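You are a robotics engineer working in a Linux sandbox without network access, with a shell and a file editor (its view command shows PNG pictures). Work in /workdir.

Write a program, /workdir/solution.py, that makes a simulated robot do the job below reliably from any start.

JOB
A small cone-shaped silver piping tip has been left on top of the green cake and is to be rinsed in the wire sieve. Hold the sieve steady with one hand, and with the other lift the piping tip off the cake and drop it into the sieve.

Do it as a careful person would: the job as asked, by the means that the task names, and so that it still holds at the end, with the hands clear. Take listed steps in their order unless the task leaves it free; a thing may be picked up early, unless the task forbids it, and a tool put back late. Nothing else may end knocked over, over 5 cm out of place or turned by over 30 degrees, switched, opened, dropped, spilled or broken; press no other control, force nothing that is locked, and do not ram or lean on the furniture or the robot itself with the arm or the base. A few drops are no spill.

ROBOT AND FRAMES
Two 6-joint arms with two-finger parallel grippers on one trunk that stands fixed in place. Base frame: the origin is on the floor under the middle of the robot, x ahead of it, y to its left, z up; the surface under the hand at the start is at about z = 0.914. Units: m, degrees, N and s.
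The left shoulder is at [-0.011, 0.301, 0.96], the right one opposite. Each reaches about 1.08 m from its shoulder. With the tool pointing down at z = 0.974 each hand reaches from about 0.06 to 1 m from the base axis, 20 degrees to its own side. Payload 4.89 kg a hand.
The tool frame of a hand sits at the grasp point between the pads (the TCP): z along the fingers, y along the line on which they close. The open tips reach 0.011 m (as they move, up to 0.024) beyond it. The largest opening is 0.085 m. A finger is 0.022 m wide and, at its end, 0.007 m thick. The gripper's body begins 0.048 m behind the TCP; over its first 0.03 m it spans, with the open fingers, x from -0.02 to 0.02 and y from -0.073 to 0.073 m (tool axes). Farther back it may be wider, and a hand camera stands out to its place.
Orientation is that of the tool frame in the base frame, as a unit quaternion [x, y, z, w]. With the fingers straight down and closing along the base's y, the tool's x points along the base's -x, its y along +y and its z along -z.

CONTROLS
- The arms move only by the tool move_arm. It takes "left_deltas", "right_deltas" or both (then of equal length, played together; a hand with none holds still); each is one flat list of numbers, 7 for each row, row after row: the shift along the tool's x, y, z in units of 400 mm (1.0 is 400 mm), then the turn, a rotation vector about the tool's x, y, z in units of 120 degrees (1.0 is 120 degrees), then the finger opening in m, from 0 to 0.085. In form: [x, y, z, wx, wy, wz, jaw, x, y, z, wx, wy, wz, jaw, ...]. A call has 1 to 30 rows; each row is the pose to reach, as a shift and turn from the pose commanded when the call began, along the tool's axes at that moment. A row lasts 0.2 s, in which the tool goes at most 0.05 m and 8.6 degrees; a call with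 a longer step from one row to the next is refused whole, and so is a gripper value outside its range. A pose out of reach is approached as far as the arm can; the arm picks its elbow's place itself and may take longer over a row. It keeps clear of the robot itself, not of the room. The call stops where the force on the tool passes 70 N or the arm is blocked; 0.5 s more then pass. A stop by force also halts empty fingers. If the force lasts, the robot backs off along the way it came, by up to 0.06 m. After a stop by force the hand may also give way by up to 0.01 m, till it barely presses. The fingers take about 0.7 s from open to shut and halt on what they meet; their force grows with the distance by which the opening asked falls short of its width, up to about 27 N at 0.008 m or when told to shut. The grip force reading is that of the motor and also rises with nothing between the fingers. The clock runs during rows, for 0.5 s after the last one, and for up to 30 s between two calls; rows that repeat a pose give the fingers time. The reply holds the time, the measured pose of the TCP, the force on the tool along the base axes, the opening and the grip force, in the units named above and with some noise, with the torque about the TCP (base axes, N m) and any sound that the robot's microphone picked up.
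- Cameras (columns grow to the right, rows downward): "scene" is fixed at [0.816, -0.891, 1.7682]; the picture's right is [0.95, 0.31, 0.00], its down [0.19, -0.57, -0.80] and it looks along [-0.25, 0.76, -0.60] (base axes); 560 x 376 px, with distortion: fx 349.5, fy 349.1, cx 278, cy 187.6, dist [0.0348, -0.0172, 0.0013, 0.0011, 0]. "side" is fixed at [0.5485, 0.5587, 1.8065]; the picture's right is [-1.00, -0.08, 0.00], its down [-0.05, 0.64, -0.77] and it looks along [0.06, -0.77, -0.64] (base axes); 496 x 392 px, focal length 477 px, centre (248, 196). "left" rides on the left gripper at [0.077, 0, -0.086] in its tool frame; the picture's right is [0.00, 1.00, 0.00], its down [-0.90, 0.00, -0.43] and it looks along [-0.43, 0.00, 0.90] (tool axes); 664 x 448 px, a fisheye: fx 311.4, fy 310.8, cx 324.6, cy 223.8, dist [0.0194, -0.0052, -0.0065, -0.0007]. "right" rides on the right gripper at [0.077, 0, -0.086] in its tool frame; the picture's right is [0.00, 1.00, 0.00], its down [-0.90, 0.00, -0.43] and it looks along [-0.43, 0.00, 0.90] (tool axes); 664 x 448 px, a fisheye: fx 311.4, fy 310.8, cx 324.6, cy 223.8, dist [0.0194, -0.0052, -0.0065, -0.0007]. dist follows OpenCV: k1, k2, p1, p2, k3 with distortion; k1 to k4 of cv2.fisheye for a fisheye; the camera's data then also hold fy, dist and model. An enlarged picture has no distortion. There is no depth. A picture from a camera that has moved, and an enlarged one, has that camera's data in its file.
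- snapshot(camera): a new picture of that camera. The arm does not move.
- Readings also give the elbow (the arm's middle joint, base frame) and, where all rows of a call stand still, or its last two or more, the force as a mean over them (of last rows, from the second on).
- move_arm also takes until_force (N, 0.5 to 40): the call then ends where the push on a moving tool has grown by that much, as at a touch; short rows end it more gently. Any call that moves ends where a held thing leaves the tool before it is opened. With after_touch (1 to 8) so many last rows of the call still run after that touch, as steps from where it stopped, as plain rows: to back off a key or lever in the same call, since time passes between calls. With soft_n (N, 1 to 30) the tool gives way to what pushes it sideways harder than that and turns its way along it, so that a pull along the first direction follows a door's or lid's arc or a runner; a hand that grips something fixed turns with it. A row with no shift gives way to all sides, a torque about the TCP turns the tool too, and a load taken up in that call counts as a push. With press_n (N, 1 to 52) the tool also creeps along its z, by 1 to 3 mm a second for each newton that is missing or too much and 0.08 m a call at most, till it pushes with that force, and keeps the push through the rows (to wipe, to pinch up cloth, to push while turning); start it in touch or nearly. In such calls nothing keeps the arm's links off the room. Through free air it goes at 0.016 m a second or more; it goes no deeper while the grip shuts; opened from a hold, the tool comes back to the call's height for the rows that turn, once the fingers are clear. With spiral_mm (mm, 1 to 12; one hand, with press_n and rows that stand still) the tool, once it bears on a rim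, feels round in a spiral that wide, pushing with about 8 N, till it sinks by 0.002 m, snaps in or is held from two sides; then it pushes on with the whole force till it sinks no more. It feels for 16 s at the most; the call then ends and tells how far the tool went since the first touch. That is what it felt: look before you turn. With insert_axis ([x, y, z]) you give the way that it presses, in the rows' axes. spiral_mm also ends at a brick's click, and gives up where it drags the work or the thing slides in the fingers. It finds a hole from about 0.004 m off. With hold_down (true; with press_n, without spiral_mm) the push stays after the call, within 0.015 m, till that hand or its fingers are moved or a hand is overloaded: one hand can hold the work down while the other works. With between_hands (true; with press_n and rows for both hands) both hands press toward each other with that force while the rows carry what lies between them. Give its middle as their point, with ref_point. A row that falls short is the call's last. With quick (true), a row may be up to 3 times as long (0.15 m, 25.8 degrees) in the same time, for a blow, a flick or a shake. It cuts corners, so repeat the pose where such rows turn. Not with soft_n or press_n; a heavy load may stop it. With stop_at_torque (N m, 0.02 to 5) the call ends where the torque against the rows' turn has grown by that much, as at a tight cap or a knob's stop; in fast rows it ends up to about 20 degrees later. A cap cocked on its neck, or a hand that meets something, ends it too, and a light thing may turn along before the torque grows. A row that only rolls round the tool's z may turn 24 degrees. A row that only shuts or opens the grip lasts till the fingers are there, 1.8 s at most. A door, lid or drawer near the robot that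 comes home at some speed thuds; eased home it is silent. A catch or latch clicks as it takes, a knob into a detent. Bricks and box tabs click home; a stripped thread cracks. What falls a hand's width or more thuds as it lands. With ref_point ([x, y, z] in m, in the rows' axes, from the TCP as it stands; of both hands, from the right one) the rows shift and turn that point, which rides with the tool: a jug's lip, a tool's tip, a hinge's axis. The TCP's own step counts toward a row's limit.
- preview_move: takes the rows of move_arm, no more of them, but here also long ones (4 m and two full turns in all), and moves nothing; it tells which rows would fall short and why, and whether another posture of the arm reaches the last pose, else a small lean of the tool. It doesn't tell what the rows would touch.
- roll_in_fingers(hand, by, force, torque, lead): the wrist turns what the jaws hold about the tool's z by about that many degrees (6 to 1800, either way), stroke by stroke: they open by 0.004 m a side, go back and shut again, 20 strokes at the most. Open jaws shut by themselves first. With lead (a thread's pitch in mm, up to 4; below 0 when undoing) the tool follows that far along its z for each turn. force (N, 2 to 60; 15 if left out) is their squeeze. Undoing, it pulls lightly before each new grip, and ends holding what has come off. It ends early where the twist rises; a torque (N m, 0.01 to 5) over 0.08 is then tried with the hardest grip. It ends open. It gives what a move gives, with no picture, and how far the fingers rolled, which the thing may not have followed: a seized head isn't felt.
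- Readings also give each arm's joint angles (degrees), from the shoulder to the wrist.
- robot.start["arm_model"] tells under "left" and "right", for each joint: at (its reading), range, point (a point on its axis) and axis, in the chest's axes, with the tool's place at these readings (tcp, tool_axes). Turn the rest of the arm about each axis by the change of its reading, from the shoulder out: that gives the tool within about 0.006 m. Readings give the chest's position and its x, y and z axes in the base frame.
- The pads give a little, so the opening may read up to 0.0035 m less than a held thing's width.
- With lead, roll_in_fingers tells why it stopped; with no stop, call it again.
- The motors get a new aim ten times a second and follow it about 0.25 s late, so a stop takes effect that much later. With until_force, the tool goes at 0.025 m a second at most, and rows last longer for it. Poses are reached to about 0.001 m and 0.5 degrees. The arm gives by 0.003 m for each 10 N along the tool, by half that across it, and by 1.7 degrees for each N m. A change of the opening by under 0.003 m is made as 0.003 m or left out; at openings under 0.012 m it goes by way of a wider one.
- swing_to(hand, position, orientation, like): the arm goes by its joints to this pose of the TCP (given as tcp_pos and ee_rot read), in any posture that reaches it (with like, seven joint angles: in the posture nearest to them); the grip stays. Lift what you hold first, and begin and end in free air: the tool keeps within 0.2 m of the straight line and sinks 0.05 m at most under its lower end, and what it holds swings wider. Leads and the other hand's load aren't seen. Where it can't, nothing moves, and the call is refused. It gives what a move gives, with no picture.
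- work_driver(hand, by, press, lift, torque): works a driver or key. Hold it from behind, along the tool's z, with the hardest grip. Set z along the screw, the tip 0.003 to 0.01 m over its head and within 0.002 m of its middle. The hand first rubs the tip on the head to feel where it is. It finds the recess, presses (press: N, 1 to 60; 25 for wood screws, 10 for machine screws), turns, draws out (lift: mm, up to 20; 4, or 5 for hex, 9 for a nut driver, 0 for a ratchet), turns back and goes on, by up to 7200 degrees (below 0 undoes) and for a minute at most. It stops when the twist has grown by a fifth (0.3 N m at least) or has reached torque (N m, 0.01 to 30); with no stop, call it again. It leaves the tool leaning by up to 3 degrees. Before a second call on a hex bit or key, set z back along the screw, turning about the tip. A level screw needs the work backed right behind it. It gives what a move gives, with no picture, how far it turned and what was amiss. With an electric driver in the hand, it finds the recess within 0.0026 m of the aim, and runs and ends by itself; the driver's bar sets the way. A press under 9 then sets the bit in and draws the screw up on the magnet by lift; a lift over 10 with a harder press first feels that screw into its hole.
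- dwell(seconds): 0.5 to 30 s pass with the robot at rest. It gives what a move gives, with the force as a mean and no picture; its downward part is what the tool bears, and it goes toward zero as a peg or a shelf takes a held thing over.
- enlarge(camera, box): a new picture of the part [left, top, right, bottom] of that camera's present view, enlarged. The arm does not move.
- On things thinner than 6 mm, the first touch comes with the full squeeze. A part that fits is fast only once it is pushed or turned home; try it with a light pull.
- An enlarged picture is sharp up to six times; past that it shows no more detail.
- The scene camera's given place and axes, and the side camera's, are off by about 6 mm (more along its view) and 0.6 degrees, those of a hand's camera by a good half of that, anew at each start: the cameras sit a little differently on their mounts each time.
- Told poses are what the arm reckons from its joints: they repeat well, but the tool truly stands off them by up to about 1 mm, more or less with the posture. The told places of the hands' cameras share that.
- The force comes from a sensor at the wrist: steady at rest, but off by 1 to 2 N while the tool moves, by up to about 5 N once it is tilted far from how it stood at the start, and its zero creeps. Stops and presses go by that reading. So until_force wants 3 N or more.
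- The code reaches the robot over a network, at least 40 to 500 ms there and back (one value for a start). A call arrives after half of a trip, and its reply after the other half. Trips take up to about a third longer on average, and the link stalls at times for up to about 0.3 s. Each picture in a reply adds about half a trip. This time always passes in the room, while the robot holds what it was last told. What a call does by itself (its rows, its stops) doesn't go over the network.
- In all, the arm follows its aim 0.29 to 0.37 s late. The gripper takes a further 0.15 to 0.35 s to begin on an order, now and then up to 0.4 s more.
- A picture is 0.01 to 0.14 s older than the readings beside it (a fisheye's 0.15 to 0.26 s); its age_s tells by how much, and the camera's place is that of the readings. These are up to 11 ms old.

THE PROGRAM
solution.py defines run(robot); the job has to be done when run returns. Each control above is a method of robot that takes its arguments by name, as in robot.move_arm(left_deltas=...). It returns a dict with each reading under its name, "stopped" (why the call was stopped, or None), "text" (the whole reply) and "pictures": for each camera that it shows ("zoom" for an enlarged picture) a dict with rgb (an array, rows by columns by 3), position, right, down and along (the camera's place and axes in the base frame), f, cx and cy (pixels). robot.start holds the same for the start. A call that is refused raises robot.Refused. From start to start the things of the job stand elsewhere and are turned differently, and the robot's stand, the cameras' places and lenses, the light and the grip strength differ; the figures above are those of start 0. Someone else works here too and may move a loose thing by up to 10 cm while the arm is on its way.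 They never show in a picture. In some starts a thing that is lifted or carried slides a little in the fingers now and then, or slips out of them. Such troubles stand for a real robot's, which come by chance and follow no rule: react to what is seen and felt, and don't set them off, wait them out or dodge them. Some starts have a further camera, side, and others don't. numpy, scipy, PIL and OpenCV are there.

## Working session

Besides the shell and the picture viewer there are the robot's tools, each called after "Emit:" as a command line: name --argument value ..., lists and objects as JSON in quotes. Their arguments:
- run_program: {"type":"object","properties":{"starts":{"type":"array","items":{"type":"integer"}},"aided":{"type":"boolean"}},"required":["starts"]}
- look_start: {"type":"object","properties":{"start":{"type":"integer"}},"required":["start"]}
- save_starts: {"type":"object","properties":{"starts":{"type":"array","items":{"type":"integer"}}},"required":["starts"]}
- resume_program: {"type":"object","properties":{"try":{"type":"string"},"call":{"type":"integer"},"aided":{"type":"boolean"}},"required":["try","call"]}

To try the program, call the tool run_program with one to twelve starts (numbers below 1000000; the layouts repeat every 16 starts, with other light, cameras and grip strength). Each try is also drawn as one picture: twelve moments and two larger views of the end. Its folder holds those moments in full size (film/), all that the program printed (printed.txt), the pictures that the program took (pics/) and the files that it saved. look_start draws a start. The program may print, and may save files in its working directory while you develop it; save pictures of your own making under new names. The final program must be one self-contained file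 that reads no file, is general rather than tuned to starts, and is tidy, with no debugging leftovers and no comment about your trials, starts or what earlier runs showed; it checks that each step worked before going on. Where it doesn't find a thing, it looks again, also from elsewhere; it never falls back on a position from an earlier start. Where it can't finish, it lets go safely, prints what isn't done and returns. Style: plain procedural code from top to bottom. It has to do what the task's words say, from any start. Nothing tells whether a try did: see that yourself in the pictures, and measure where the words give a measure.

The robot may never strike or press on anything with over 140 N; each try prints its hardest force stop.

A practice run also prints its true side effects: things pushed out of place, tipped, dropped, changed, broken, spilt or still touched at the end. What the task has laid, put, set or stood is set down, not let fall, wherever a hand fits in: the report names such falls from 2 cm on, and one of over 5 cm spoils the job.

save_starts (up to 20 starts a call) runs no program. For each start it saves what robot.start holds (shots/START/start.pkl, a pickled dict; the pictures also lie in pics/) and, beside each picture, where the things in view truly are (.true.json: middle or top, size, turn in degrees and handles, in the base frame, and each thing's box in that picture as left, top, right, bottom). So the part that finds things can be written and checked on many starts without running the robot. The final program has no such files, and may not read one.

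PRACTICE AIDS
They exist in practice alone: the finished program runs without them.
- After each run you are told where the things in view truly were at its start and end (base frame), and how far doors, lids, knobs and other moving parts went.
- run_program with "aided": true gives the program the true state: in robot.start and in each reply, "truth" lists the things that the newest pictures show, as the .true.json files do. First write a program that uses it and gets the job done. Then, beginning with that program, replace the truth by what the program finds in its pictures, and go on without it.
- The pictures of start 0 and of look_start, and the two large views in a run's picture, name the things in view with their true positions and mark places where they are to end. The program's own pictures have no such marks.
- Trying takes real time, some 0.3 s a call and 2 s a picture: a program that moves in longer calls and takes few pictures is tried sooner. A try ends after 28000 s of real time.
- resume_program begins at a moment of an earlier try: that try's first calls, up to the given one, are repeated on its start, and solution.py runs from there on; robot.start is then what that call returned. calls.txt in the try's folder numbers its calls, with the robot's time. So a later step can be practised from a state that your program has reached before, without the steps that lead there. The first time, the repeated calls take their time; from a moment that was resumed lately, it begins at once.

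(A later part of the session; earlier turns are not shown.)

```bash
        on, beside = ((sector == k) & (abs(radius - r) < 0.005) for r in (RIM_RADIUS - 0.002, RIM_RADIUS + 0.011))
        arcs.append(cv2.filter2D(from_above, -1, on / on.sum() - beside / beside.sum()))
    rims = np.sort(arcs, axis=0)[1:8].mean(axis=0)
    fits = []
    for _ in range(3):
        i, j = np.unravel_index(np.argmax(rims), rims.shape)
        rims[max(0, i - 15):i + 16, max(0, j - 15):j + 16] = -1
        tries = grid([-0.003, 0, 0.003], [-0.003, 0, 0.003], np.arange(-180, 180, 1.5)) + [xs[i], ys[j], 0]
        fits.append(climb(score, tries[np.argmax(score(tries))], [0.002, 0.002, 1.0], 3))
    pose, value = max(fits, key=lambda fit: fit[1])
    note('sieve', pose, value)
    return pose if value > 0.25 else None


def green_patch(job, cam):
    """How green each pixel is, and the mask of the largest green patch."""
    green = greenness(cam) - job["neutral"]
    labels, found = blobs(green > 0.11)
    return green, labels == (found[0][0] if found else -1)


def cake_in(job, cam):
    """The foot of the cake's axis (x, y, 0), by matching its outline to the green patch; None if it isn't there."""
    _, patch = green_patch(job, cam)
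    if patch.sum() < 1500:
        return None
    image = cv2.GaussianBlur(patch.astype(np.float32), (0, 0), 1.0)
    cake = on_level(cam, np.argwhere(patch).mean(axis=0)[::-1], (PLATTER_TOP + CAKE_TOP) / 2) * [1, 1, 0]
    for reach in (0.04, 0.015, 0.005):
        cake, value = climb(lambda tries: [-outline_steps(image, cam, round_body(t, UP, CAKE), reach).mean() for t in tries],
                            cake, [reach / 2, reach / 2, 0], 2)
    note('cake', cake, value)
    return cake if value > 0.45 else None


def spots_on_cake(job, cam):
    """Places on the cake's top where something dark and not green stands or lies."""
    green, patch = green_patch(job, cam)
    top = filled_hull(patch.shape, project(cam, round_body(job["cake"], UP, [(CAKE_TOP, CAKE_RADIUS - 0.004)])))
    if (patch & top).sum() < 200:
        return []
    light = brightness(cam, 1.0)
    inside = top & filled_hull(patch.shape, np.argwhere(patch)[:, ::-1])
    odd = inside & (green < 0.6 * np.median(green[patch & top])) & (light < np.median(light[patch & top]))
    places = [(on_level(cam, middle, CAKE_TOP + 0.015), area) for _, area, middle in blobs(odd)[1][:3]]
    return [place - 0.015 * UP for place, area in places if area / pixels_per_m(cam, place) ** 2 > 15e-6]


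def new_dark_spots(before, now, blur):
    """(middle pixel, area in pixels) of what is darker now than it was in a like picture."""
    rows, columns = now["rgb"].shape[:2]
    pixels = grid(np.arange(rows), np.arange(columns))[:, ::-1]
    seen = now["position"] + (now["position"][2] - COUNTER) * rays(now, pixels)
    then = sample(brightness(before, blur), before, seen).reshape(rows, columns)
    light = brightness(now, blur)
    then = np.nan_to_num(then + np.nanmedian(light - then)).astype(np.float32)
    darker = (cv2.erode(then, np.ones((3, 3), np.uint8)) - light > 0.15) & (then > np.median(then) - 0.8)
    return [(middle, area) for _, area, middle in blobs(darker)[1]]


def place_seen(job, cam, pixel):
    """The place, on the cake, its platter or the counter, of a small thing seen at this pixel."""
    for level, radius in ((CAKE_TOP, CAKE_RADIUS), (PLATTER_TOP, PLATTER_RADIUS), (COUNTER, np.inf)):
        place = on_level(cam, pixel, level + 0.012) - 0.012 * UP
        if np.linalg.norm((place - job["cake"])[:2]) < radius:
            return place


def tip_in(cam, near):
    """Fit the tip's outline, standing and lying, about a place. Gives (place, turn, quality of the fit)."""
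    along = unit((near - cam["position"]) * [1, 1, 0])
    across = np.cross(UP, along)
    images = {reach: brightness(cam, 0.4 * reach * pixels_per_m(cam, near)) for reach in (0.002, 0.001, 0.0005)}
    fits = []
    for lying in (False, True):
        def placed(t):
            return near + t[0] * along + t[1] * across, t[2] if lying else None

        def score(tries):
            return [np.tanh(outline_steps(images[reach], cam, tip_body(*placed(t)), reach) / 0.12).mean() for t in tries]

        reach = 0.002
        tries = grid(np.arange(-0.036, 0.037, 0.004), np.arange(-0.018, 0.019, 0.003),
                     np.arange(-180, 180, 20) if lying else [0])
        best = tries[np.argmax(score(tries))]
        for reach in images:
            best, value = climb(score, best, reach * np.array([1, 0.5, 3000 * lying]), 1)
        fits.append((*placed(best), value))
        if value > 0.65:
            break
    note('tip', *[x for f in fits for x in f])
    return max(fits, key=lambda fit: fit[2])


# ---------------------------------------------------------------- the arms and the room they need

def tool_frame(reading, hand):
    return np.array(reading[hand + "_tcp_pos"]), Rotation.from_quat(reading[hand + "_ee_rot"]).as_matrix()


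def tool_axes(pose):
    pitch = np.radians(pose[4])
    z = np.cos(pitch) * heading(pose[3]) - np.sin(pitch) * UP
    y = heading(pose[3] + 90)
    return np.column_stack([np.cross(y, z), y, z])


def hand_pose(job, hand):
    tcp, axes = tool_frame(job["reading"], hand)
    turn = np.degrees(np.arctan2(-axes[0, 1], axes[1, 1]))
    return np.r_[tcp, turn, np.degrees(np.arctan2(-axes[2, 2], axes[:, 2] @ heading(turn)))]


def shifted(pose, shift):
    return pose + np.r_[shift, 0, 0]


def arm_balls(hand, pose, jaw):
    """Balls (middles, radii) that cover the hand, the wrist and the forearm; None where the pose is out of reach."""
    side = 1 if hand == "left" else -1
    axes = tool_axes(pose)
    shoulder = np.array([0.06, 0.42 * side, 0.96])
    wrist = pose[:3] - 0.242 * axes[:, 2]
    out = wrist - shoulder
    if np.hypot(*out[:2]) < 0.22:
        return None
    plane = np.degrees(np.arctan2(out[1], out[0]) + side * np.arcsin(0.134 / np.hypot(*out[:2])))
    inward = heading(plane - 90 * side)
    link = side * unit(np.cross(inward, axes[:, 2]))
    knuckle = wrist - 0.1 * link
    forearm_end = knuckle - 0.127 * inward
    span = forearm_end - shoulder
    length = np.linalg.norm(span)
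    if not 0.25 < length < 0.805 or abs(pose[3] - plane) > 150:
        return None
    lift = np.arctan2(span[2], span @ heading(plane)) + np.arccos((0.027 + length ** 2) / (0.85 * length))
    elbow = shoulder + 0.425 * (np.cos(lift) * heading(plane) + np.sin(lift) * UP)
    balls = [(0.078, 0, -0.098, 0.024), (-0.04, 0, -0.1, 0.03), (0, 0, -0.075, 0.035)]
    balls += [(0, 0, z, 0.047) for z in (-0.125, -0.16, -0.195, -0.23, -0.265)]
    for y in (-1, 1):
        pad = y * (jaw / 2 + 0.004)
        balls += [(0.006, pad, 0.019, 0.005), (-0.006, pad, 0.019, 0.005), (0, pad, 0.003, 0.011),
                  (0, pad + y * 0.008, -0.022, 0.017), (0, y * (0.03 + jaw / 4), -0.055, 0.026)]
    balls = np.array(balls)
    arm = [knuckle, knuckle - 0.02 * link, wrist - 0.05 * link, knuckle - 0.064 * inward, forearm_end - 0.015 * inward,
           *np.linspace(forearm_end, elbow, 8)]
    return np.vstack([pose[:3] + balls[:, :3] @ axes.T, arm]), np.r_[balls[:, 3], np.full(len(arm), 0.052)]


def outside(excess):
    """Distance from a box or cylinder, given by how far a point exceeds each of its bounds; below 0 inside."""
    return np.linalg.norm(np.maximum(excess, 0), axis=1) + np.minimum(excess.max(axis=1), 0)


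def obstacles(job, hand):
    """Balls that cover the sieve and the other arm."""
    sieve = job["sieve"]
    bowl = round_body(np.r_[sieve[:2], RIM_Z], unit(UP + SIEVE_SLOPE * heading(sieve[2])), BOWL)
    middles = np.vstack([bowl] + [on_sieve(sieve, points[::3])[0] for points, _ in sieve_wires()[1:]])
    radii = np.full(len(middles), 0.005)
    other = "left" if hand == "right" else "right"
    arm = arm_balls(other, hand_pose(job, other), job["reading"][other + "_grip_width"])
    return (middles, radii) if arm is None else (np.vstack([middles, arm[0]]), np.r_[radii, arm[1] + 0.008])


def clearance(job, hand, poses, jaw):
    """The least room that the arm has on straight ways through these poses; -1 if one is out of reach."""
    things, sizes = obstacles(job, hand)
    samples = [poses[0]]
    for a, b in zip(poses, poses[1:]):
        samples += list(np.linspace(a, b, 2 + int(np.linalg.norm((b - a) / [0.02, 0.02, 0.02, 6, 6])))[1:])
    least = np.inf
    for pose in samples:
        arm = arm_balls(hand, pose, jaw)
        if arm is None:
            return -1.0
        middles, radii = arm
        gaps = [middles[:, 2] - COUNTER, (np.linalg.norm(middles[:, None] - things, axis=2) - sizes).min(axis=1)]
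        at = middles - job["cake"]
        for radius, low, high in ((CAKE_RADIUS, PLATTER_TOP, CAKE_TOP), (PLATTER_RADIUS, PLATTER_TOP - 0.028, PLATTER_TOP),
                                  (0.092, COUNTER, PLATTER_TOP)):
            gaps.append(outside(np.column_stack([np.hypot(*at[:, :2].T) - radius, low - at[:, 2], at[:, 2] - high])))
        gaps += [outside(np.maximum(low - at, at - high)) for low, high in CUPBOARD]
        least = min(least, (np.min(gaps, axis=0) - radii).min())
    return least


def move(robot, job, hand, goal, jaw, step=0.04, **stops):
    """Go straight to a pose. True if the hand got there."""
    start = hand_pose(job, hand)
    tcp, axes = tool_frame(job["reading"], hand)
    count = int(max(np.linalg.norm((goal - start)[:3]) / step, np.linalg.norm((goal - start)[3:]) / 7)) + 1
    if count > 28:
        return (move(robot, job, hand, (start + goal) / 2, jaw, step, **stops)
                and move(robot, job, hand, goal, jaw, step, **stops))
    rows = []
    for pose in [*np.linspace(start, goal, count + 1)[1:], goal, goal]:
        turn = Rotation.from_matrix(axes.T @ tool_axes(pose)).as_rotvec(degrees=True)
        rows += [*(axes.T @ (pose[:3] - tcp) / 0.4), *(turn / 120), jaw]
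    job["reading"] = robot.move_arm(**{hand + "_deltas": [float(v) for v in rows]}, **stops)
    miss = np.abs(hand_pose(job, hand) - goal)
    return not job["reading"]["stopped"] and miss[:3].max() < 0.004 and miss[3:].max() < 3


def set_jaws(robot, job, hand, jaw):
    """Work the fingers with the hand at rest, and give their opening afterwards."""
    job["reading"] = robot.move_arm(**{hand + "_deltas": [0.0, 0.0, 0.0, 0.0, 0.0, 0.0, jaw] * 3})
    return job["reading"][hand + "_grip_width"]


def travel(robot, job, hand, goal, jaw):
    """Go to a pose by a clear way: straight, or else up and back from the cake first. True if the hand got there."""
    start = hand_pose(job, hand)
    width = max(jaw, job["reading"][hand + "_grip_width"])
    ways = [[goal]]
    for height in (1.12, 1.25, 1.33):
        high = [np.r_[min(p[0], job["cake"][0] - 0.22), p[1], max(p[2], height), p[3:]] for p in (start, goal)]
        ways += [[high[0], goal], [high[1], goal], [*high, goal]]
    enough = min(0.02, clearance(job, hand, [start], width) - 0.002, clearance(job, hand, [goal], width) - 0.002)
    rooms = [min(enough, clearance(job, hand, [start, *way], width)) for way in ways]
    note('travel', hand, goal, enough, np.argmax(rooms), max(rooms))
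    if max(rooms) < max(-0.02, min(enough, 0.0)):
        return False
    return all(move(robot, job, hand, pose, jaw) for pose in ways[int(np.argmax(rooms))])


def first_clear(job, hand, poses):
    """The first of these poses at which the open hand has room, or else the one with most."""
    return poses[int(np.argmax([min(0.025, clearance(job, hand, [pose], OPEN)) for pose in poses]))]


# ---------------------------------------------------------------- looking about

def need(success, trouble):
    if not success:
        raise RuntimeError(trouble)


def find_cake(robot, job):
    """Tilt the left hand where it stands, and look about for the green cake."""
    start = hand_pose(job, "left")
    for turn, pitch in ((0, 60), (0, 48), (-30, 55), (30, 55)):
        move(robot, job, "left", np.r_[start[:3], turn, pitch], OPEN)
        job["cake"] = cake_in(job, picture(robot, job, "left"))
        if job["cake"] is not None:
            return
    need(False, "the green cake was not found")


def find_sieve(robot, job):
    """Look down from both hands, and then from a little to their sides, for the sieve."""
    for hand, aside in (("right", 0.0), ("left", 0.0), ("right", -0.15), ("left", 0.2)):
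        pose = job["start"][hand] + [0, aside, -0.05 * bool(aside), 0, 0]
        if np.abs(hand_pose(job, hand) - pose).max() > 0.5 or aside:
            move(robot, job, hand, pose, OPEN)
        job["sieve"] = sieve_in(picture(robot, job, hand))
        if job["sieve"] is not None:
            return
    need(False, "the sieve was not found")


def over_sieve(job):
    """A pose from which the left hand's camera looks down on the whole sieve, on the side away from the right hand."""
    sieve = job["sieve"]
    away = sieve_grip(sieve)[0][3]
    poses = []
    for aside in (0.06, 0.12, 0.18):
        for pitch in (90, 78, 66):
            axes = tool_axes([0, 0, 0, away - 90, pitch])
            poses.append(np.r_[np.r_[sieve[:2], RIM_Z] + aside * heading(away) - 0.185 * axes[:, 2] - 0.005 * axes[:, 0],
                               away - 90, pitch])
    return first_clear(job, "left", poses)


def before_cake(job):
    """A pose from which the left hand's camera sees the cake's top, its platter and the counter in front."""
    return first_clear(job, "left", [np.r_[job["cake"] + [-0.3, 0, z], 0, pitch] for z, pitch in ((1.37, 68), (1.33, 60))])


def look_at_sieve(robot, job):
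    """Measure the sieve anew from above. Gives how far its grip point lies from where it was thought to be."""
    was = sieve_grip(job["sieve"])[0]
    view = over_sieve(job)
    if np.linalg.norm((hand_pose(job, "left") - view)[:3]) > 0.03:
        need(travel(robot, job, "left", view, OPEN), "the left hand could not get over the sieve")
    wide = picture(robot, job, "left")
    outline = on_sieve(job["sieve"], np.array([[-0.12, 0.1], [-0.12, -0.1], [0.25, 0.05], [0.25, -0.05]]))
    sieve = sieve_in(close_up(robot, job, wide, outline))
    if sieve is None:
        sieve = sieve_in(wide)
    if sieve is None:
        move(robot, job, "left", shifted(hand_pose(job, "left"), [-0.03, 0.08, 0.1]), OPEN)
        sieve = sieve_in(picture(robot, job, "left"))
    need(sieve is not None, "the sieve was lost from sight")
    job["sieve"] = sieve
    return np.linalg.norm((sieve_grip(sieve)[0] - was)[:3])


def bowl_picture(robot, job, wide):
    return close_up(robot, job, wide, round_body(bowl_bottom(job["sieve"]), UP, [(0.0, 0.07), (0.04, 0.07)]))


def note_surroundings(robot, job):
    """Keep pictures of the empty bowl and of the counter, to tell later where the tip has come to lie."""
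    wide = picture(robot, job, "left")
    job["empty bowl"] = bowl_picture(robot, job, wide)
    job["views"] = [(hand_pose(job, "left"), {"left": wide})]
    need(travel(robot, job, "left", before_cake(job), OPEN), "the left hand could not get before the cake")
    pictures = {name: picture(robot, job, name) for name in robot.start["pictures"] if name != "right"}
    job["views"].append((hand_pose(job, "left"), pictures))
    cake = cake_in(job, pictures["left"])
    if cake is not None:
        job["cake"] = cake


def tip_is_in_sieve(robot, job):
    """Compare the bowl's bottom with how it looked when empty."""
    need(travel(robot, job, "left", job["views"][0][0], OPEN), "the left hand could not get over the sieve")
    now = bowl_picture(robot, job, picture(robot, job, "left"))
    bottom = bowl_bottom(job["sieve"]) + 0.015 * UP
    scale = pixels_per_m(now, bottom)
    area = sum(area for middle, area in new_dark_spots(job["empty bowl"], now, 0.002 * scale)
               if np.linalg.norm(on_level(now, middle, bottom[2]) - bottom) < 0.048)
    note('bowl', area / scale ** 2 * 1e6)
    return area / scale ** 2 > 60e-6


def tip_near(robot, job, wide, places):
    """Look closely at each of these places. Gives (place, turn) of the tip, or None."""
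    for near in places:
        cam = close_up(robot, job, wide, round_body(near, UP, [(0.0, 0.05), (0.045, 0.04)]))
        place, turn, quality = tip_in(cam, near)
        if quality > 0.42:
            return place, turn
    return None


def tip_on_cake(robot, job):
    """Look for the tip on the cake's top from where the left hand stands."""
    wide = picture(robot, job, "left")
    return tip_near(robot, job, wide, spots_on_cake(job, wide))


def find_tip_on_cake(robot, job):
    """Look at the cake's top from afar, then from nearer and from the sides."""
    views = [job["views"][1][0]] + [np.r_[job["cake"] - 0.17 * heading(turn) + 1.32 * UP, turn, 50] for turn in (0, -35, 20)]
    for view in views:
        if travel(robot, job, "left", view, OPEN):
            tip = tip_on_cake(robot, job)
            if tip is not None:
                return tip
    return None


def find_fallen_tip(robot, job):
    """Find what has changed on the platter and the counter, and look at it from close by."""
    spots = []
    for view, pictures in job["views"]:
        if not travel(robot, job, "left", view, OPEN):
            continue
        for name, before in pictures.items():
            now = picture(robot, job, name)
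            for middle, area in new_dark_spots(before, now, 0.8):
                place = place_seen(job, now, middle)
                size = area / pixels_per_m(now, place) ** 2
                note('spot', name, place, size * 1e6)
                if place[2] < CAKE_TOP - 0.01 and 40e-6 < size < 2500e-6 and 0.2 < place[0] < job["cake"][0] + 0.25:
                    spots.append((min(size, 500e-6) * (2 if name == "left" else 1), place))
        tip = tip_on_cake(robot, job) if view is job["views"][1][0] else None
        if tip is not None:
            return tip
    for _, place in sorted(spots, key=lambda spot: -spot[0])[:5]:
        view = view_of(job, place)
        if travel(robot, job, "left", view, OPEN):
            tip = tip_near(robot, job, picture(robot, job, "left"), [place])
            if tip is not None:
                return tip
    return find_tip_on_cake(robot, job)


def view_of(job, place):
    """A pose from which the left hand looks at a place from close by, and from as steeply above as there is room for."""
    ahead = np.degrees(np.arctan2(job["cake"][1] - place[1], job["cake"][0] - place[0]))
    turns = [0, -40, 40, -80] if np.linalg.norm((place - job["cake"])[:2]) > 0.25 else np.clip(ahead + np.array([0, -35, 35]), -100, 60)
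    poses = [np.r_[place - 0.16 * tool_axes([0, 0, 0, turn, pitch])[:, 2], turn, pitch]
             for pitch in (90, 75, 60, 48) for turn in turns]
    return first_clear(job, "left", poses)


# ---------------------------------------------------------------- the steps of the job

def sieve_grip(sieve):
    """The right hand's pose at the end of the sieve that faces it, the pose before that, and that end's width."""
    along, width = max(SIEVE_GRIPS, key=lambda grip: np.sign(grip[0]) * heading(sieve[2]) @ heading(-110.0))
    turn = wrapped(sieve[2] + 180 * (along > 0))
    grip = np.r_[on_sieve(sieve, np.array([[along, 0.0]]))[0, 0], turn, 45]
    grip = shifted(grip, -0.011 * tool_axes(grip)[:, 2])
    return grip, shifted(grip, 0.08 * UP - 0.05 * heading(turn)), width


def hold_sieve(robot, job):
    """Take the sieve by its handle or by its hook, while the left hand's camera watches that it is still there."""
    for _ in range(5):
        grip, ready, width = sieve_grip(job["sieve"])
        need(travel(robot, job, "right", ready, 0.07), "the right hand could not get to the sieve")
        if look_at_sieve(robot, job) > 0.015:
            continue
        grip, ready, width = sieve_grip(job["sieve"])
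        job["way out"] = ready
        if move(robot, job, "right", grip, 0.07, 0.025) and look_at_sieve(robot, job) < 0.008:
            if abs(set_jaws(robot, job, "right", 0.0) - width) < 0.005 and look_at_sieve(robot, job) < 0.015:
                job["held width"] = width
                return
        let_go_of_sieve(robot, job)
        look_at_sieve(robot, job)
    need(False, "the sieve could not be taken hold of")


def sieve_is_held(job):
    return abs(job["reading"]["right_grip_width"] - job["held width"]) < 0.006


def let_go_of_sieve(robot, job):
    if "way out" in job:
        set_jaws(robot, job, "right", 0.07)
        move(robot, job, "right", job.pop("way out"), 0.07, 0.025)


def tip_grip(job, tip):
    """How to take the tip: the poses before, at and after the grip, and the opening; None if there is no room."""
    place, lie = tip
    if lie is None:
        turns = [(turn, 0.055, abs(turn) / 90) for turn in range(-100, 61, 20)]
    else:
        turns = [(wrapped(lie + quarter + skew), 0.065 if quarter % 180 else 0.05, 2 * bool(quarter % 180) + abs(skew) / 20)
                 for quarter in (0, 90, 180, 270) for skew in (0, -15, 15)]
    easiest = 45 if place[2] > CAKE_TOP - 0.01 else 85
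    plans = []
    for turn, jaw, cost in turns:
        for pitch in (85, 70, 57, 45, 39):
            axes = tool_axes([0, 0, 0, turn, pitch])
            corner = 0.024 * axes[:, 2] + 0.011 * axes[:, 0]
            lead = max(0.0, corner @ heading(turn) - (0.007 if lie is None else 0.0))
            grip = np.r_[place - lead * heading(turn) + (0.004 - corner[2]) * UP, turn, pitch]
            ready = shifted(grip, -0.075 * axes[:, 2])
            lifted = shifted(grip, 0.02 * UP - 0.012 * heading(turn))
            plans.append((cost + abs(pitch - easiest) / 45 + abs(turn + 20) / 400, ready, grip, lifted, jaw))
    for _, ready, grip, lifted, jaw in sorted(plans, key=lambda plan: plan[0]):
        if (clearance(job, "left", [ready, grip], jaw) > 0.003 and clearance(job, "left", [ready], OPEN) > 0.008
                and clearance(job, "left", [grip, lifted, ready], 0.025) > 0.003):
            note('grip', grip, jaw)
            return ready, grip, lifted, jaw
    return None


def tip_is_held(job):
    return 0.008 < job["reading"]["left_grip_width"] < 0.047


def pick_tip(robot, job, tip):
    """Go up to the tip, look again, grip it and lift it. True if it is in the fingers then."""
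    for _ in range(4):
        plan = tip_grip(job, tip)
        need(plan is not None, "there is no room to grip the piping tip where it lies")
        need(travel(robot, job, "left", plan[0], OPEN), "the left hand could not get to the piping tip")
        if tip[0][2] > CAKE_TOP - 0.01:
            seen = tip_on_cake(robot, job)
        else:
            seen = tip_near(robot, job, picture(robot, job, "left"), [tip[0]])
        if seen is None:
            return False
        tip = seen
        again = tip_grip(job, tip)
        if again is not None and np.all(np.abs(again[0] - plan[0]) < [0.012, 0.008, 0.012, 12, 1]):
            break
    else:
        return False
    ready, grip, lifted, jaw = again
    set_jaws(robot, job, "left", jaw)
    near = grip + 0.4 * (ready - grip)
    if move(robot, job, "left", near, jaw, 0.025) and move(robot, job, "left", grip, jaw, 0.01, until_force=5):
        set_jaws(robot, job, "left", 0.0)
        if tip_is_held(job) and move(robot, job, "left", lifted, 0.0, 0.01):
            move(robot, job, "left", ready if tip[0][2] < CAKE_TOP - 0.01 else off_cake(job, lifted), 0.0)
            return tip_is_held(job)
    set_jaws(robot, job, "left", jaw)
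    move(robot, job, "left", ready, jaw, 0.025)
    return False


def off_cake(job, pose):
    """The pose drawn back, at the same height, till the fingers are clear of the cake."""
    while np.linalg.norm((pose[:3] - job["cake"])[:2]) < CAKE_RADIUS + 0.06:
        pose = shifted(pose, -0.01 * heading(pose[3]))
    return pose


def drop_in_sieve(robot, job):
    """Carry the tip over the bowl, lower it to just above the mesh and let it drop."""
    away = sieve_grip(job["sieve"])[0][3]
    lows = [np.r_[bowl_bottom(job["sieve"]) + 0.046 * UP, away - 180 + turn, pitch]
            for pitch in (78, 72) for turn in (25, 0, 50, -25)]
    low = max(lows, key=lambda pose: min(0.008, clearance(job, "left", [pose, shifted(pose, 0.11 * UP)], 0.04)))
    above = shifted(low, 0.11 * UP)
    note('drop', low, clearance(job, "left", [low, above], 0.04))
    arrived = travel(robot, job, "left", above, 0.0)
    if not tip_is_held(job):
        return
    need(arrived, "the piping tip could not be carried to the sieve")
    need(sieve_is_held(job), "the sieve has come out of the right hand")
    if move(robot, job, "left", shifted(low, 0.025 * UP), 0.0, 0.025):
        move(robot, job, "left", low, 0.0, 0.01, until_force=5)
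    opening = min(OPEN, job["reading"]["left_grip_width"] + 0.022)
    set_jaws(robot, job, "left", opening)
    need(move(robot, job, "left", above, opening, 0.025), "the left hand could not get out of the sieve")


def set_tip_down(robot, job):
    """Lower the held tip till it touches what is under it, let go and draw back."""
    pose = hand_pose(job, "left")
    move(robot, job, "left", np.r_[pose[:2], COUNTER + 0.03, pose[3:]], 0.0, 0.02, until_force=4)
    set_jaws(robot, job, "left", 0.055)
    move(robot, job, "left", pose, 0.055)


def do_job(robot, job):
    find_sieve(robot, job)
    find_cake(robot, job)
    hold_sieve(robot, job)
    note_surroundings(robot, job)
    tip = find_tip_on_cake(robot, job)
    for _ in range(6):
        need(tip is not None, "the piping tip was not found")
        need(sieve_is_held(job), "the sieve has come out of the right hand")
        if pick_tip(robot, job, tip):
            drop_in_sieve(robot, job)
        job["reading"] = robot.dwell(seconds=1.5)
        if tip_is_in_sieve(robot, job):
            return
        tip = find_fallen_tip(robot, job)
    need(False, "the piping tip could not be brought to the sieve")


def run(robot):
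    start = robot.start
    job = {"reading": start, "neutral": neutral_greenness(start["pictures"]["left"])}
    job["mount"] = {hand: mount_error(start["pictures"][hand], start, hand) for hand in ("left", "right")}
    job["start"] = {hand: hand_pose(job, hand) for hand in ("left", "right")}
    try:
        do_job(robot, job)
        print("Done: the piping tip lies in the sieve.")
    except (RuntimeError, robot.Refused) as trouble:
        print(f"Not done: the piping tip is not known to be in the sieve, because {trouble}.")
        if "views" in job and tip_is_held(job):
            set_tip_down(robot, job)
    let_go_of_sieve(robot, job)
EOF
cat > dev/harness.py <<'EOF'

# ---- development harness
import pickle, time, traceback
OUT, LOG = [], []
def fmt(v):
    if isinstance(v, np.ndarray): return '['+' '.join(f'{x:.4g}' for x in np.round(v, 4).ravel())+']'
    if isinstance(v, (float, np.floating)): return f'{v:.4g}'
    return str(v)
def note(*a):
    OUT.append('  '+' '.join(fmt(v) for v in a))
class Spy:
    def __init__(s, r):
        s.r = r; s.start = r.start; s.Refused = r.Refused; s.last = r.start; s.slips = 0; s.carried = 0.0
        s.rng = np.random.default_rng(int(r.start['pictures']['scene']['rgb'].sum()) + SEED)
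        s.at = s.rng.uniform(*SLIP) if SLIP else None
    def tru(s, o):
        return ' '.join(f"{t['name'][-3:]}{t['centre']}y{t['yaw']}t{t['tilt']}" for t in o.get('truth', []) if t['name'] in ('sieve', 'large star piping tip'))
    def pic(s, o, name, kind):
        c = dict(o['pictures'][name]); c['rgb'] = cv2.imencode('.png', c['rgb'])[1]
        LOG.append(dict(tag=kind+':'+'/'.join(f.name for f in traceback.extract_stack()[-6:-3]), cam=c, truth={t['name']: t for t in o.get('truth', [])}, read={k: v for k, v in s.last.items() if k not in ('pictures', 'truth', 'text')}))
        OUT.append(f'  pic {len(LOG)-1} {LOG[-1]["tag"]} {s.tru(o)}')
        return o
    def snapshot(s, camera): return s.pic(s.r.snapshot(camera=camera), camera, camera)
    def enlarge(s, **k): return s.pic(s.r.enlarge(**k), 'zoom', 'zoom')
    def dwell(s, **k):
        s.last = s.r.dwell(**k); return s.last
    def move_arm(s, **k):
        h = 'left' if 'left_deltas' in k else 'right'
        rows = np.array(k[h+'_deltas']).reshape(-1, 7); cut = False
        if s.at is not None and h == 'left' and rows[0, 6] == 0 and 0.008 < s.last['left_grip_width'] < 0.047:
            d = s.carried + np.linalg.norm(rows[:, :3], axis=1)*0.4; s.carried = d[-1]
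            if d[-1] > s.at:
                i = int(np.argmax(d > s.at)); rows = rows[:i+2].copy(); rows[max(0, i-1):, 6] = 0.04; cut = True; s.at = None
                k['left_deltas'] = [float(v) for v in rows.ravel()]
        o = s.r.move_arm(**k)
        if cut:
            OUT.append(f'FORCED SLIP at {o["left_tcp_pos"]}')
            s.r.dwell(seconds=0.7)
            o = s.r.move_arm(left_deltas=[0., 0, -0.03, 0, 0, 0, 0.04]); o = s.r.move_arm(left_deltas=[0., 0, 0, 0, 0, 0, 0]); o['stopped'] = 'forced slip'
        s.last = o
        extra = [l for l in o['text'].split('\n') if not l.startswith(('left_', 'right_', 't:', 'chest', 'left joints', 'right joints'))]
        OUT.append(f"{o['t']} {h[0]} {traceback.extract_stack()[-3].name} {o[h+'_tcp_pos']} w{o[h+'_grip_width']} {extra or ''}")
        return o
_run = run
def run(robot):
    try:
        _run(Spy(robot))
    finally:
        pickle.dump(LOG, open('log.pkl', 'wb')); open('out.txt', 'w').write('\n'.join(OUT)+'\n')
EOF
cat > dev/mk.sh <<'EOF'
#!/bin/bash
# mk.sh SLIP SEED : dev build;  mk.sh final : clean build
cd /workdir
if [ "$1" = final ]; then grep -v "^ *note(" dev/main.py > solution.py; else (cat dev/main.py; echo "SLIP=$1; SEED=${2:-0}"; cat dev/harness.py) > solution.py; fi
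python3 -m py_compile solution.py
EOF
chmod +x dev/mk.sh; dev/mk.sh None; cat > dev/t9.py <<'EOF'
import sys,pickle,json,time,numpy as np; sys.path.insert(0,'/workdir')
import solution as S
for i in range(16):
    s=pickle.load(open(f'shots/{i}/start.pkl','rb')); T=json.load(open(f'shots/{i}/pics/000_scene.true.json'))['things']
    job={'reading':s,'mount':{}}; t=T[0]
    sv=S.sieve_in(S.corrected(job,s['pictures']['right'],'right')); job['sieve']=sv
    tip=np.array(T[1]['centre'])*[1,1,0]+[0,0,S.CAKE_TOP]
    job['cake']=np.array([round((tip[0]+0.035-0.885)/0.05)*0.05+0.885,{0:.103,1:.153,2:.153,3:.153,4:.153,5:.103,6:.153,7:.203,8:.103,9:.153,10:.203,11:.203,12:.103,13:.153,14:.103,15:.153}[i],0])
    g,r,w=S.sieve_grip(sv); a=S.clearance(job,'right',[S.hand_pose(job,'right'),r],.07)
    rd=dict(s); rd['right_tcp_pos']=g[:3]; rd['right_ee_rot']=S.Rotation.from_matrix(S.tool_axes(g)).as_quat(); rd['right_grip_width']=w; job['reading']=rd
    v=S.over_sieve(job); b=S.before_cake(job); t0=time.time(); p=S.tip_grip(job,(tip,None))
    print(i,round(S.neutral_greenness(s['pictures']['left']),2),'r',round(a,3),'view',S.fmt(v),round(S.clearance(job,'left',[v],.085),3),S.fmt(b),'grip',S.fmt(p[1]) if p else None,round(time.time()-t0,2))
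EOF
python3 dev/t9.py
```

```text
0 0.03 r 0.07 view [0.4887 -0.1918 1.177 -5.5 90] 0.144 [0.535 0.103 1.37 0 68] grip [0.8168 0.083 1.226 0 45] 0.04
1 0.02 r 0.07 view [0.4468 -0.0214 1.177 8.75 90] 0.144 [0.585 0.153 1.37 0 68] grip [0.8568 0.109 1.226 0 45] 0.04
2 0.03 r 0.07 view [0.4835 -0.1615 1.177 10 90] 0.144 [0.585 0.153 1.37 0 68] grip [0.8298 0.174 1.226 0 45] 0.04
3 0.02 r 0.079 view [0.5206 0.0531 1.177 8 90] 0.129 [0.585 0.153 1.37 0 68] grip [0.8378 0.102 1.226 0 45] 0.04
4 0.02 r 0.079 view [0.4252 -0.2337 1.177 17 90] 0.129 [0.485 0.153 1.37 0 68] grip [0.7628 0.161 1.226 0 45] 0.04
5 0.03 r 0.079 view [0.475 -0.1395 1.177 -0.5 90] 0.129 [0.535 0.103 1.37 0 68] grip [0.8128 0.08 1.226 0 45] 0.04
6 0.02 r 0.079 view [0.5334 -0.0673 1.177 -2.75 90] 0.129 [0.585 0.153 1.37 0 68] grip [0.8298 0.178 1.226 0 45] 0.04
7 0.01 r 0.079 view [0.5169 -0.0425 1.177 -3.75 90] 0.129 [0.535 0.203 1.37 0 68] grip [0.8208 0.151 1.226 0 45] 0.04
8 0.02 r 0.07 view [0.4809 0.0971 1.177 -3.25 90] 0.144 [0.585 0.103 1.37 0 68] grip [0.8268 0.173 1.226 0 45] 0.04
9 -0.0 r 0.079 view [0.5411 -0.1353 1.177 3.25 90] 0.129 [0.635 0.153 1.37 0 68] grip [0.8848 0.206 1.226 0 45] 0.04
10 0.01 r 0.079 view [0.5187 -0.1734 1.177 -3.5 90] 0.129 [0.535 0.203 1.37 0 68] grip [0.8158 0.213 1.226 0 45] 0.04
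11 0.02 r 0.07 view [0.5688 0.0103 1.177 -1.75 90] 0.144 [0.635 0.203 1.37 0 68] grip [0.9078 0.147 1.226 0 45] 0.04
12 0.02 r 0.079 view [0.4992 -0.2046 1.177 10.25 90] 0.129 [0.585 0.103 1.37 0 68] grip [0.8468 0.14 1.226 0 45] 0.04
13 0.02 r 0.079 view [0.4866 -0.1594 1.177 8.5 90] 0.129 [0.535 0.153 1.37 0 68] grip [0.8128 0.15 1.226 0 45] 0.04
14 0.01 r 0.079 view [0.4649 -0.2313 1.174 8 78] 0.132 [0.585 0.103 1.37 0 68] grip [0.8438 0.165 1.226 0 45] 0.04
15 -0.01 r 0.07 view [0.4526 0.1922 1.177 2.75 90] 0.144 [0.585 0.153 1.37 0 68] grip [0.8628 0.17 1.226 0 45] 0.04
```

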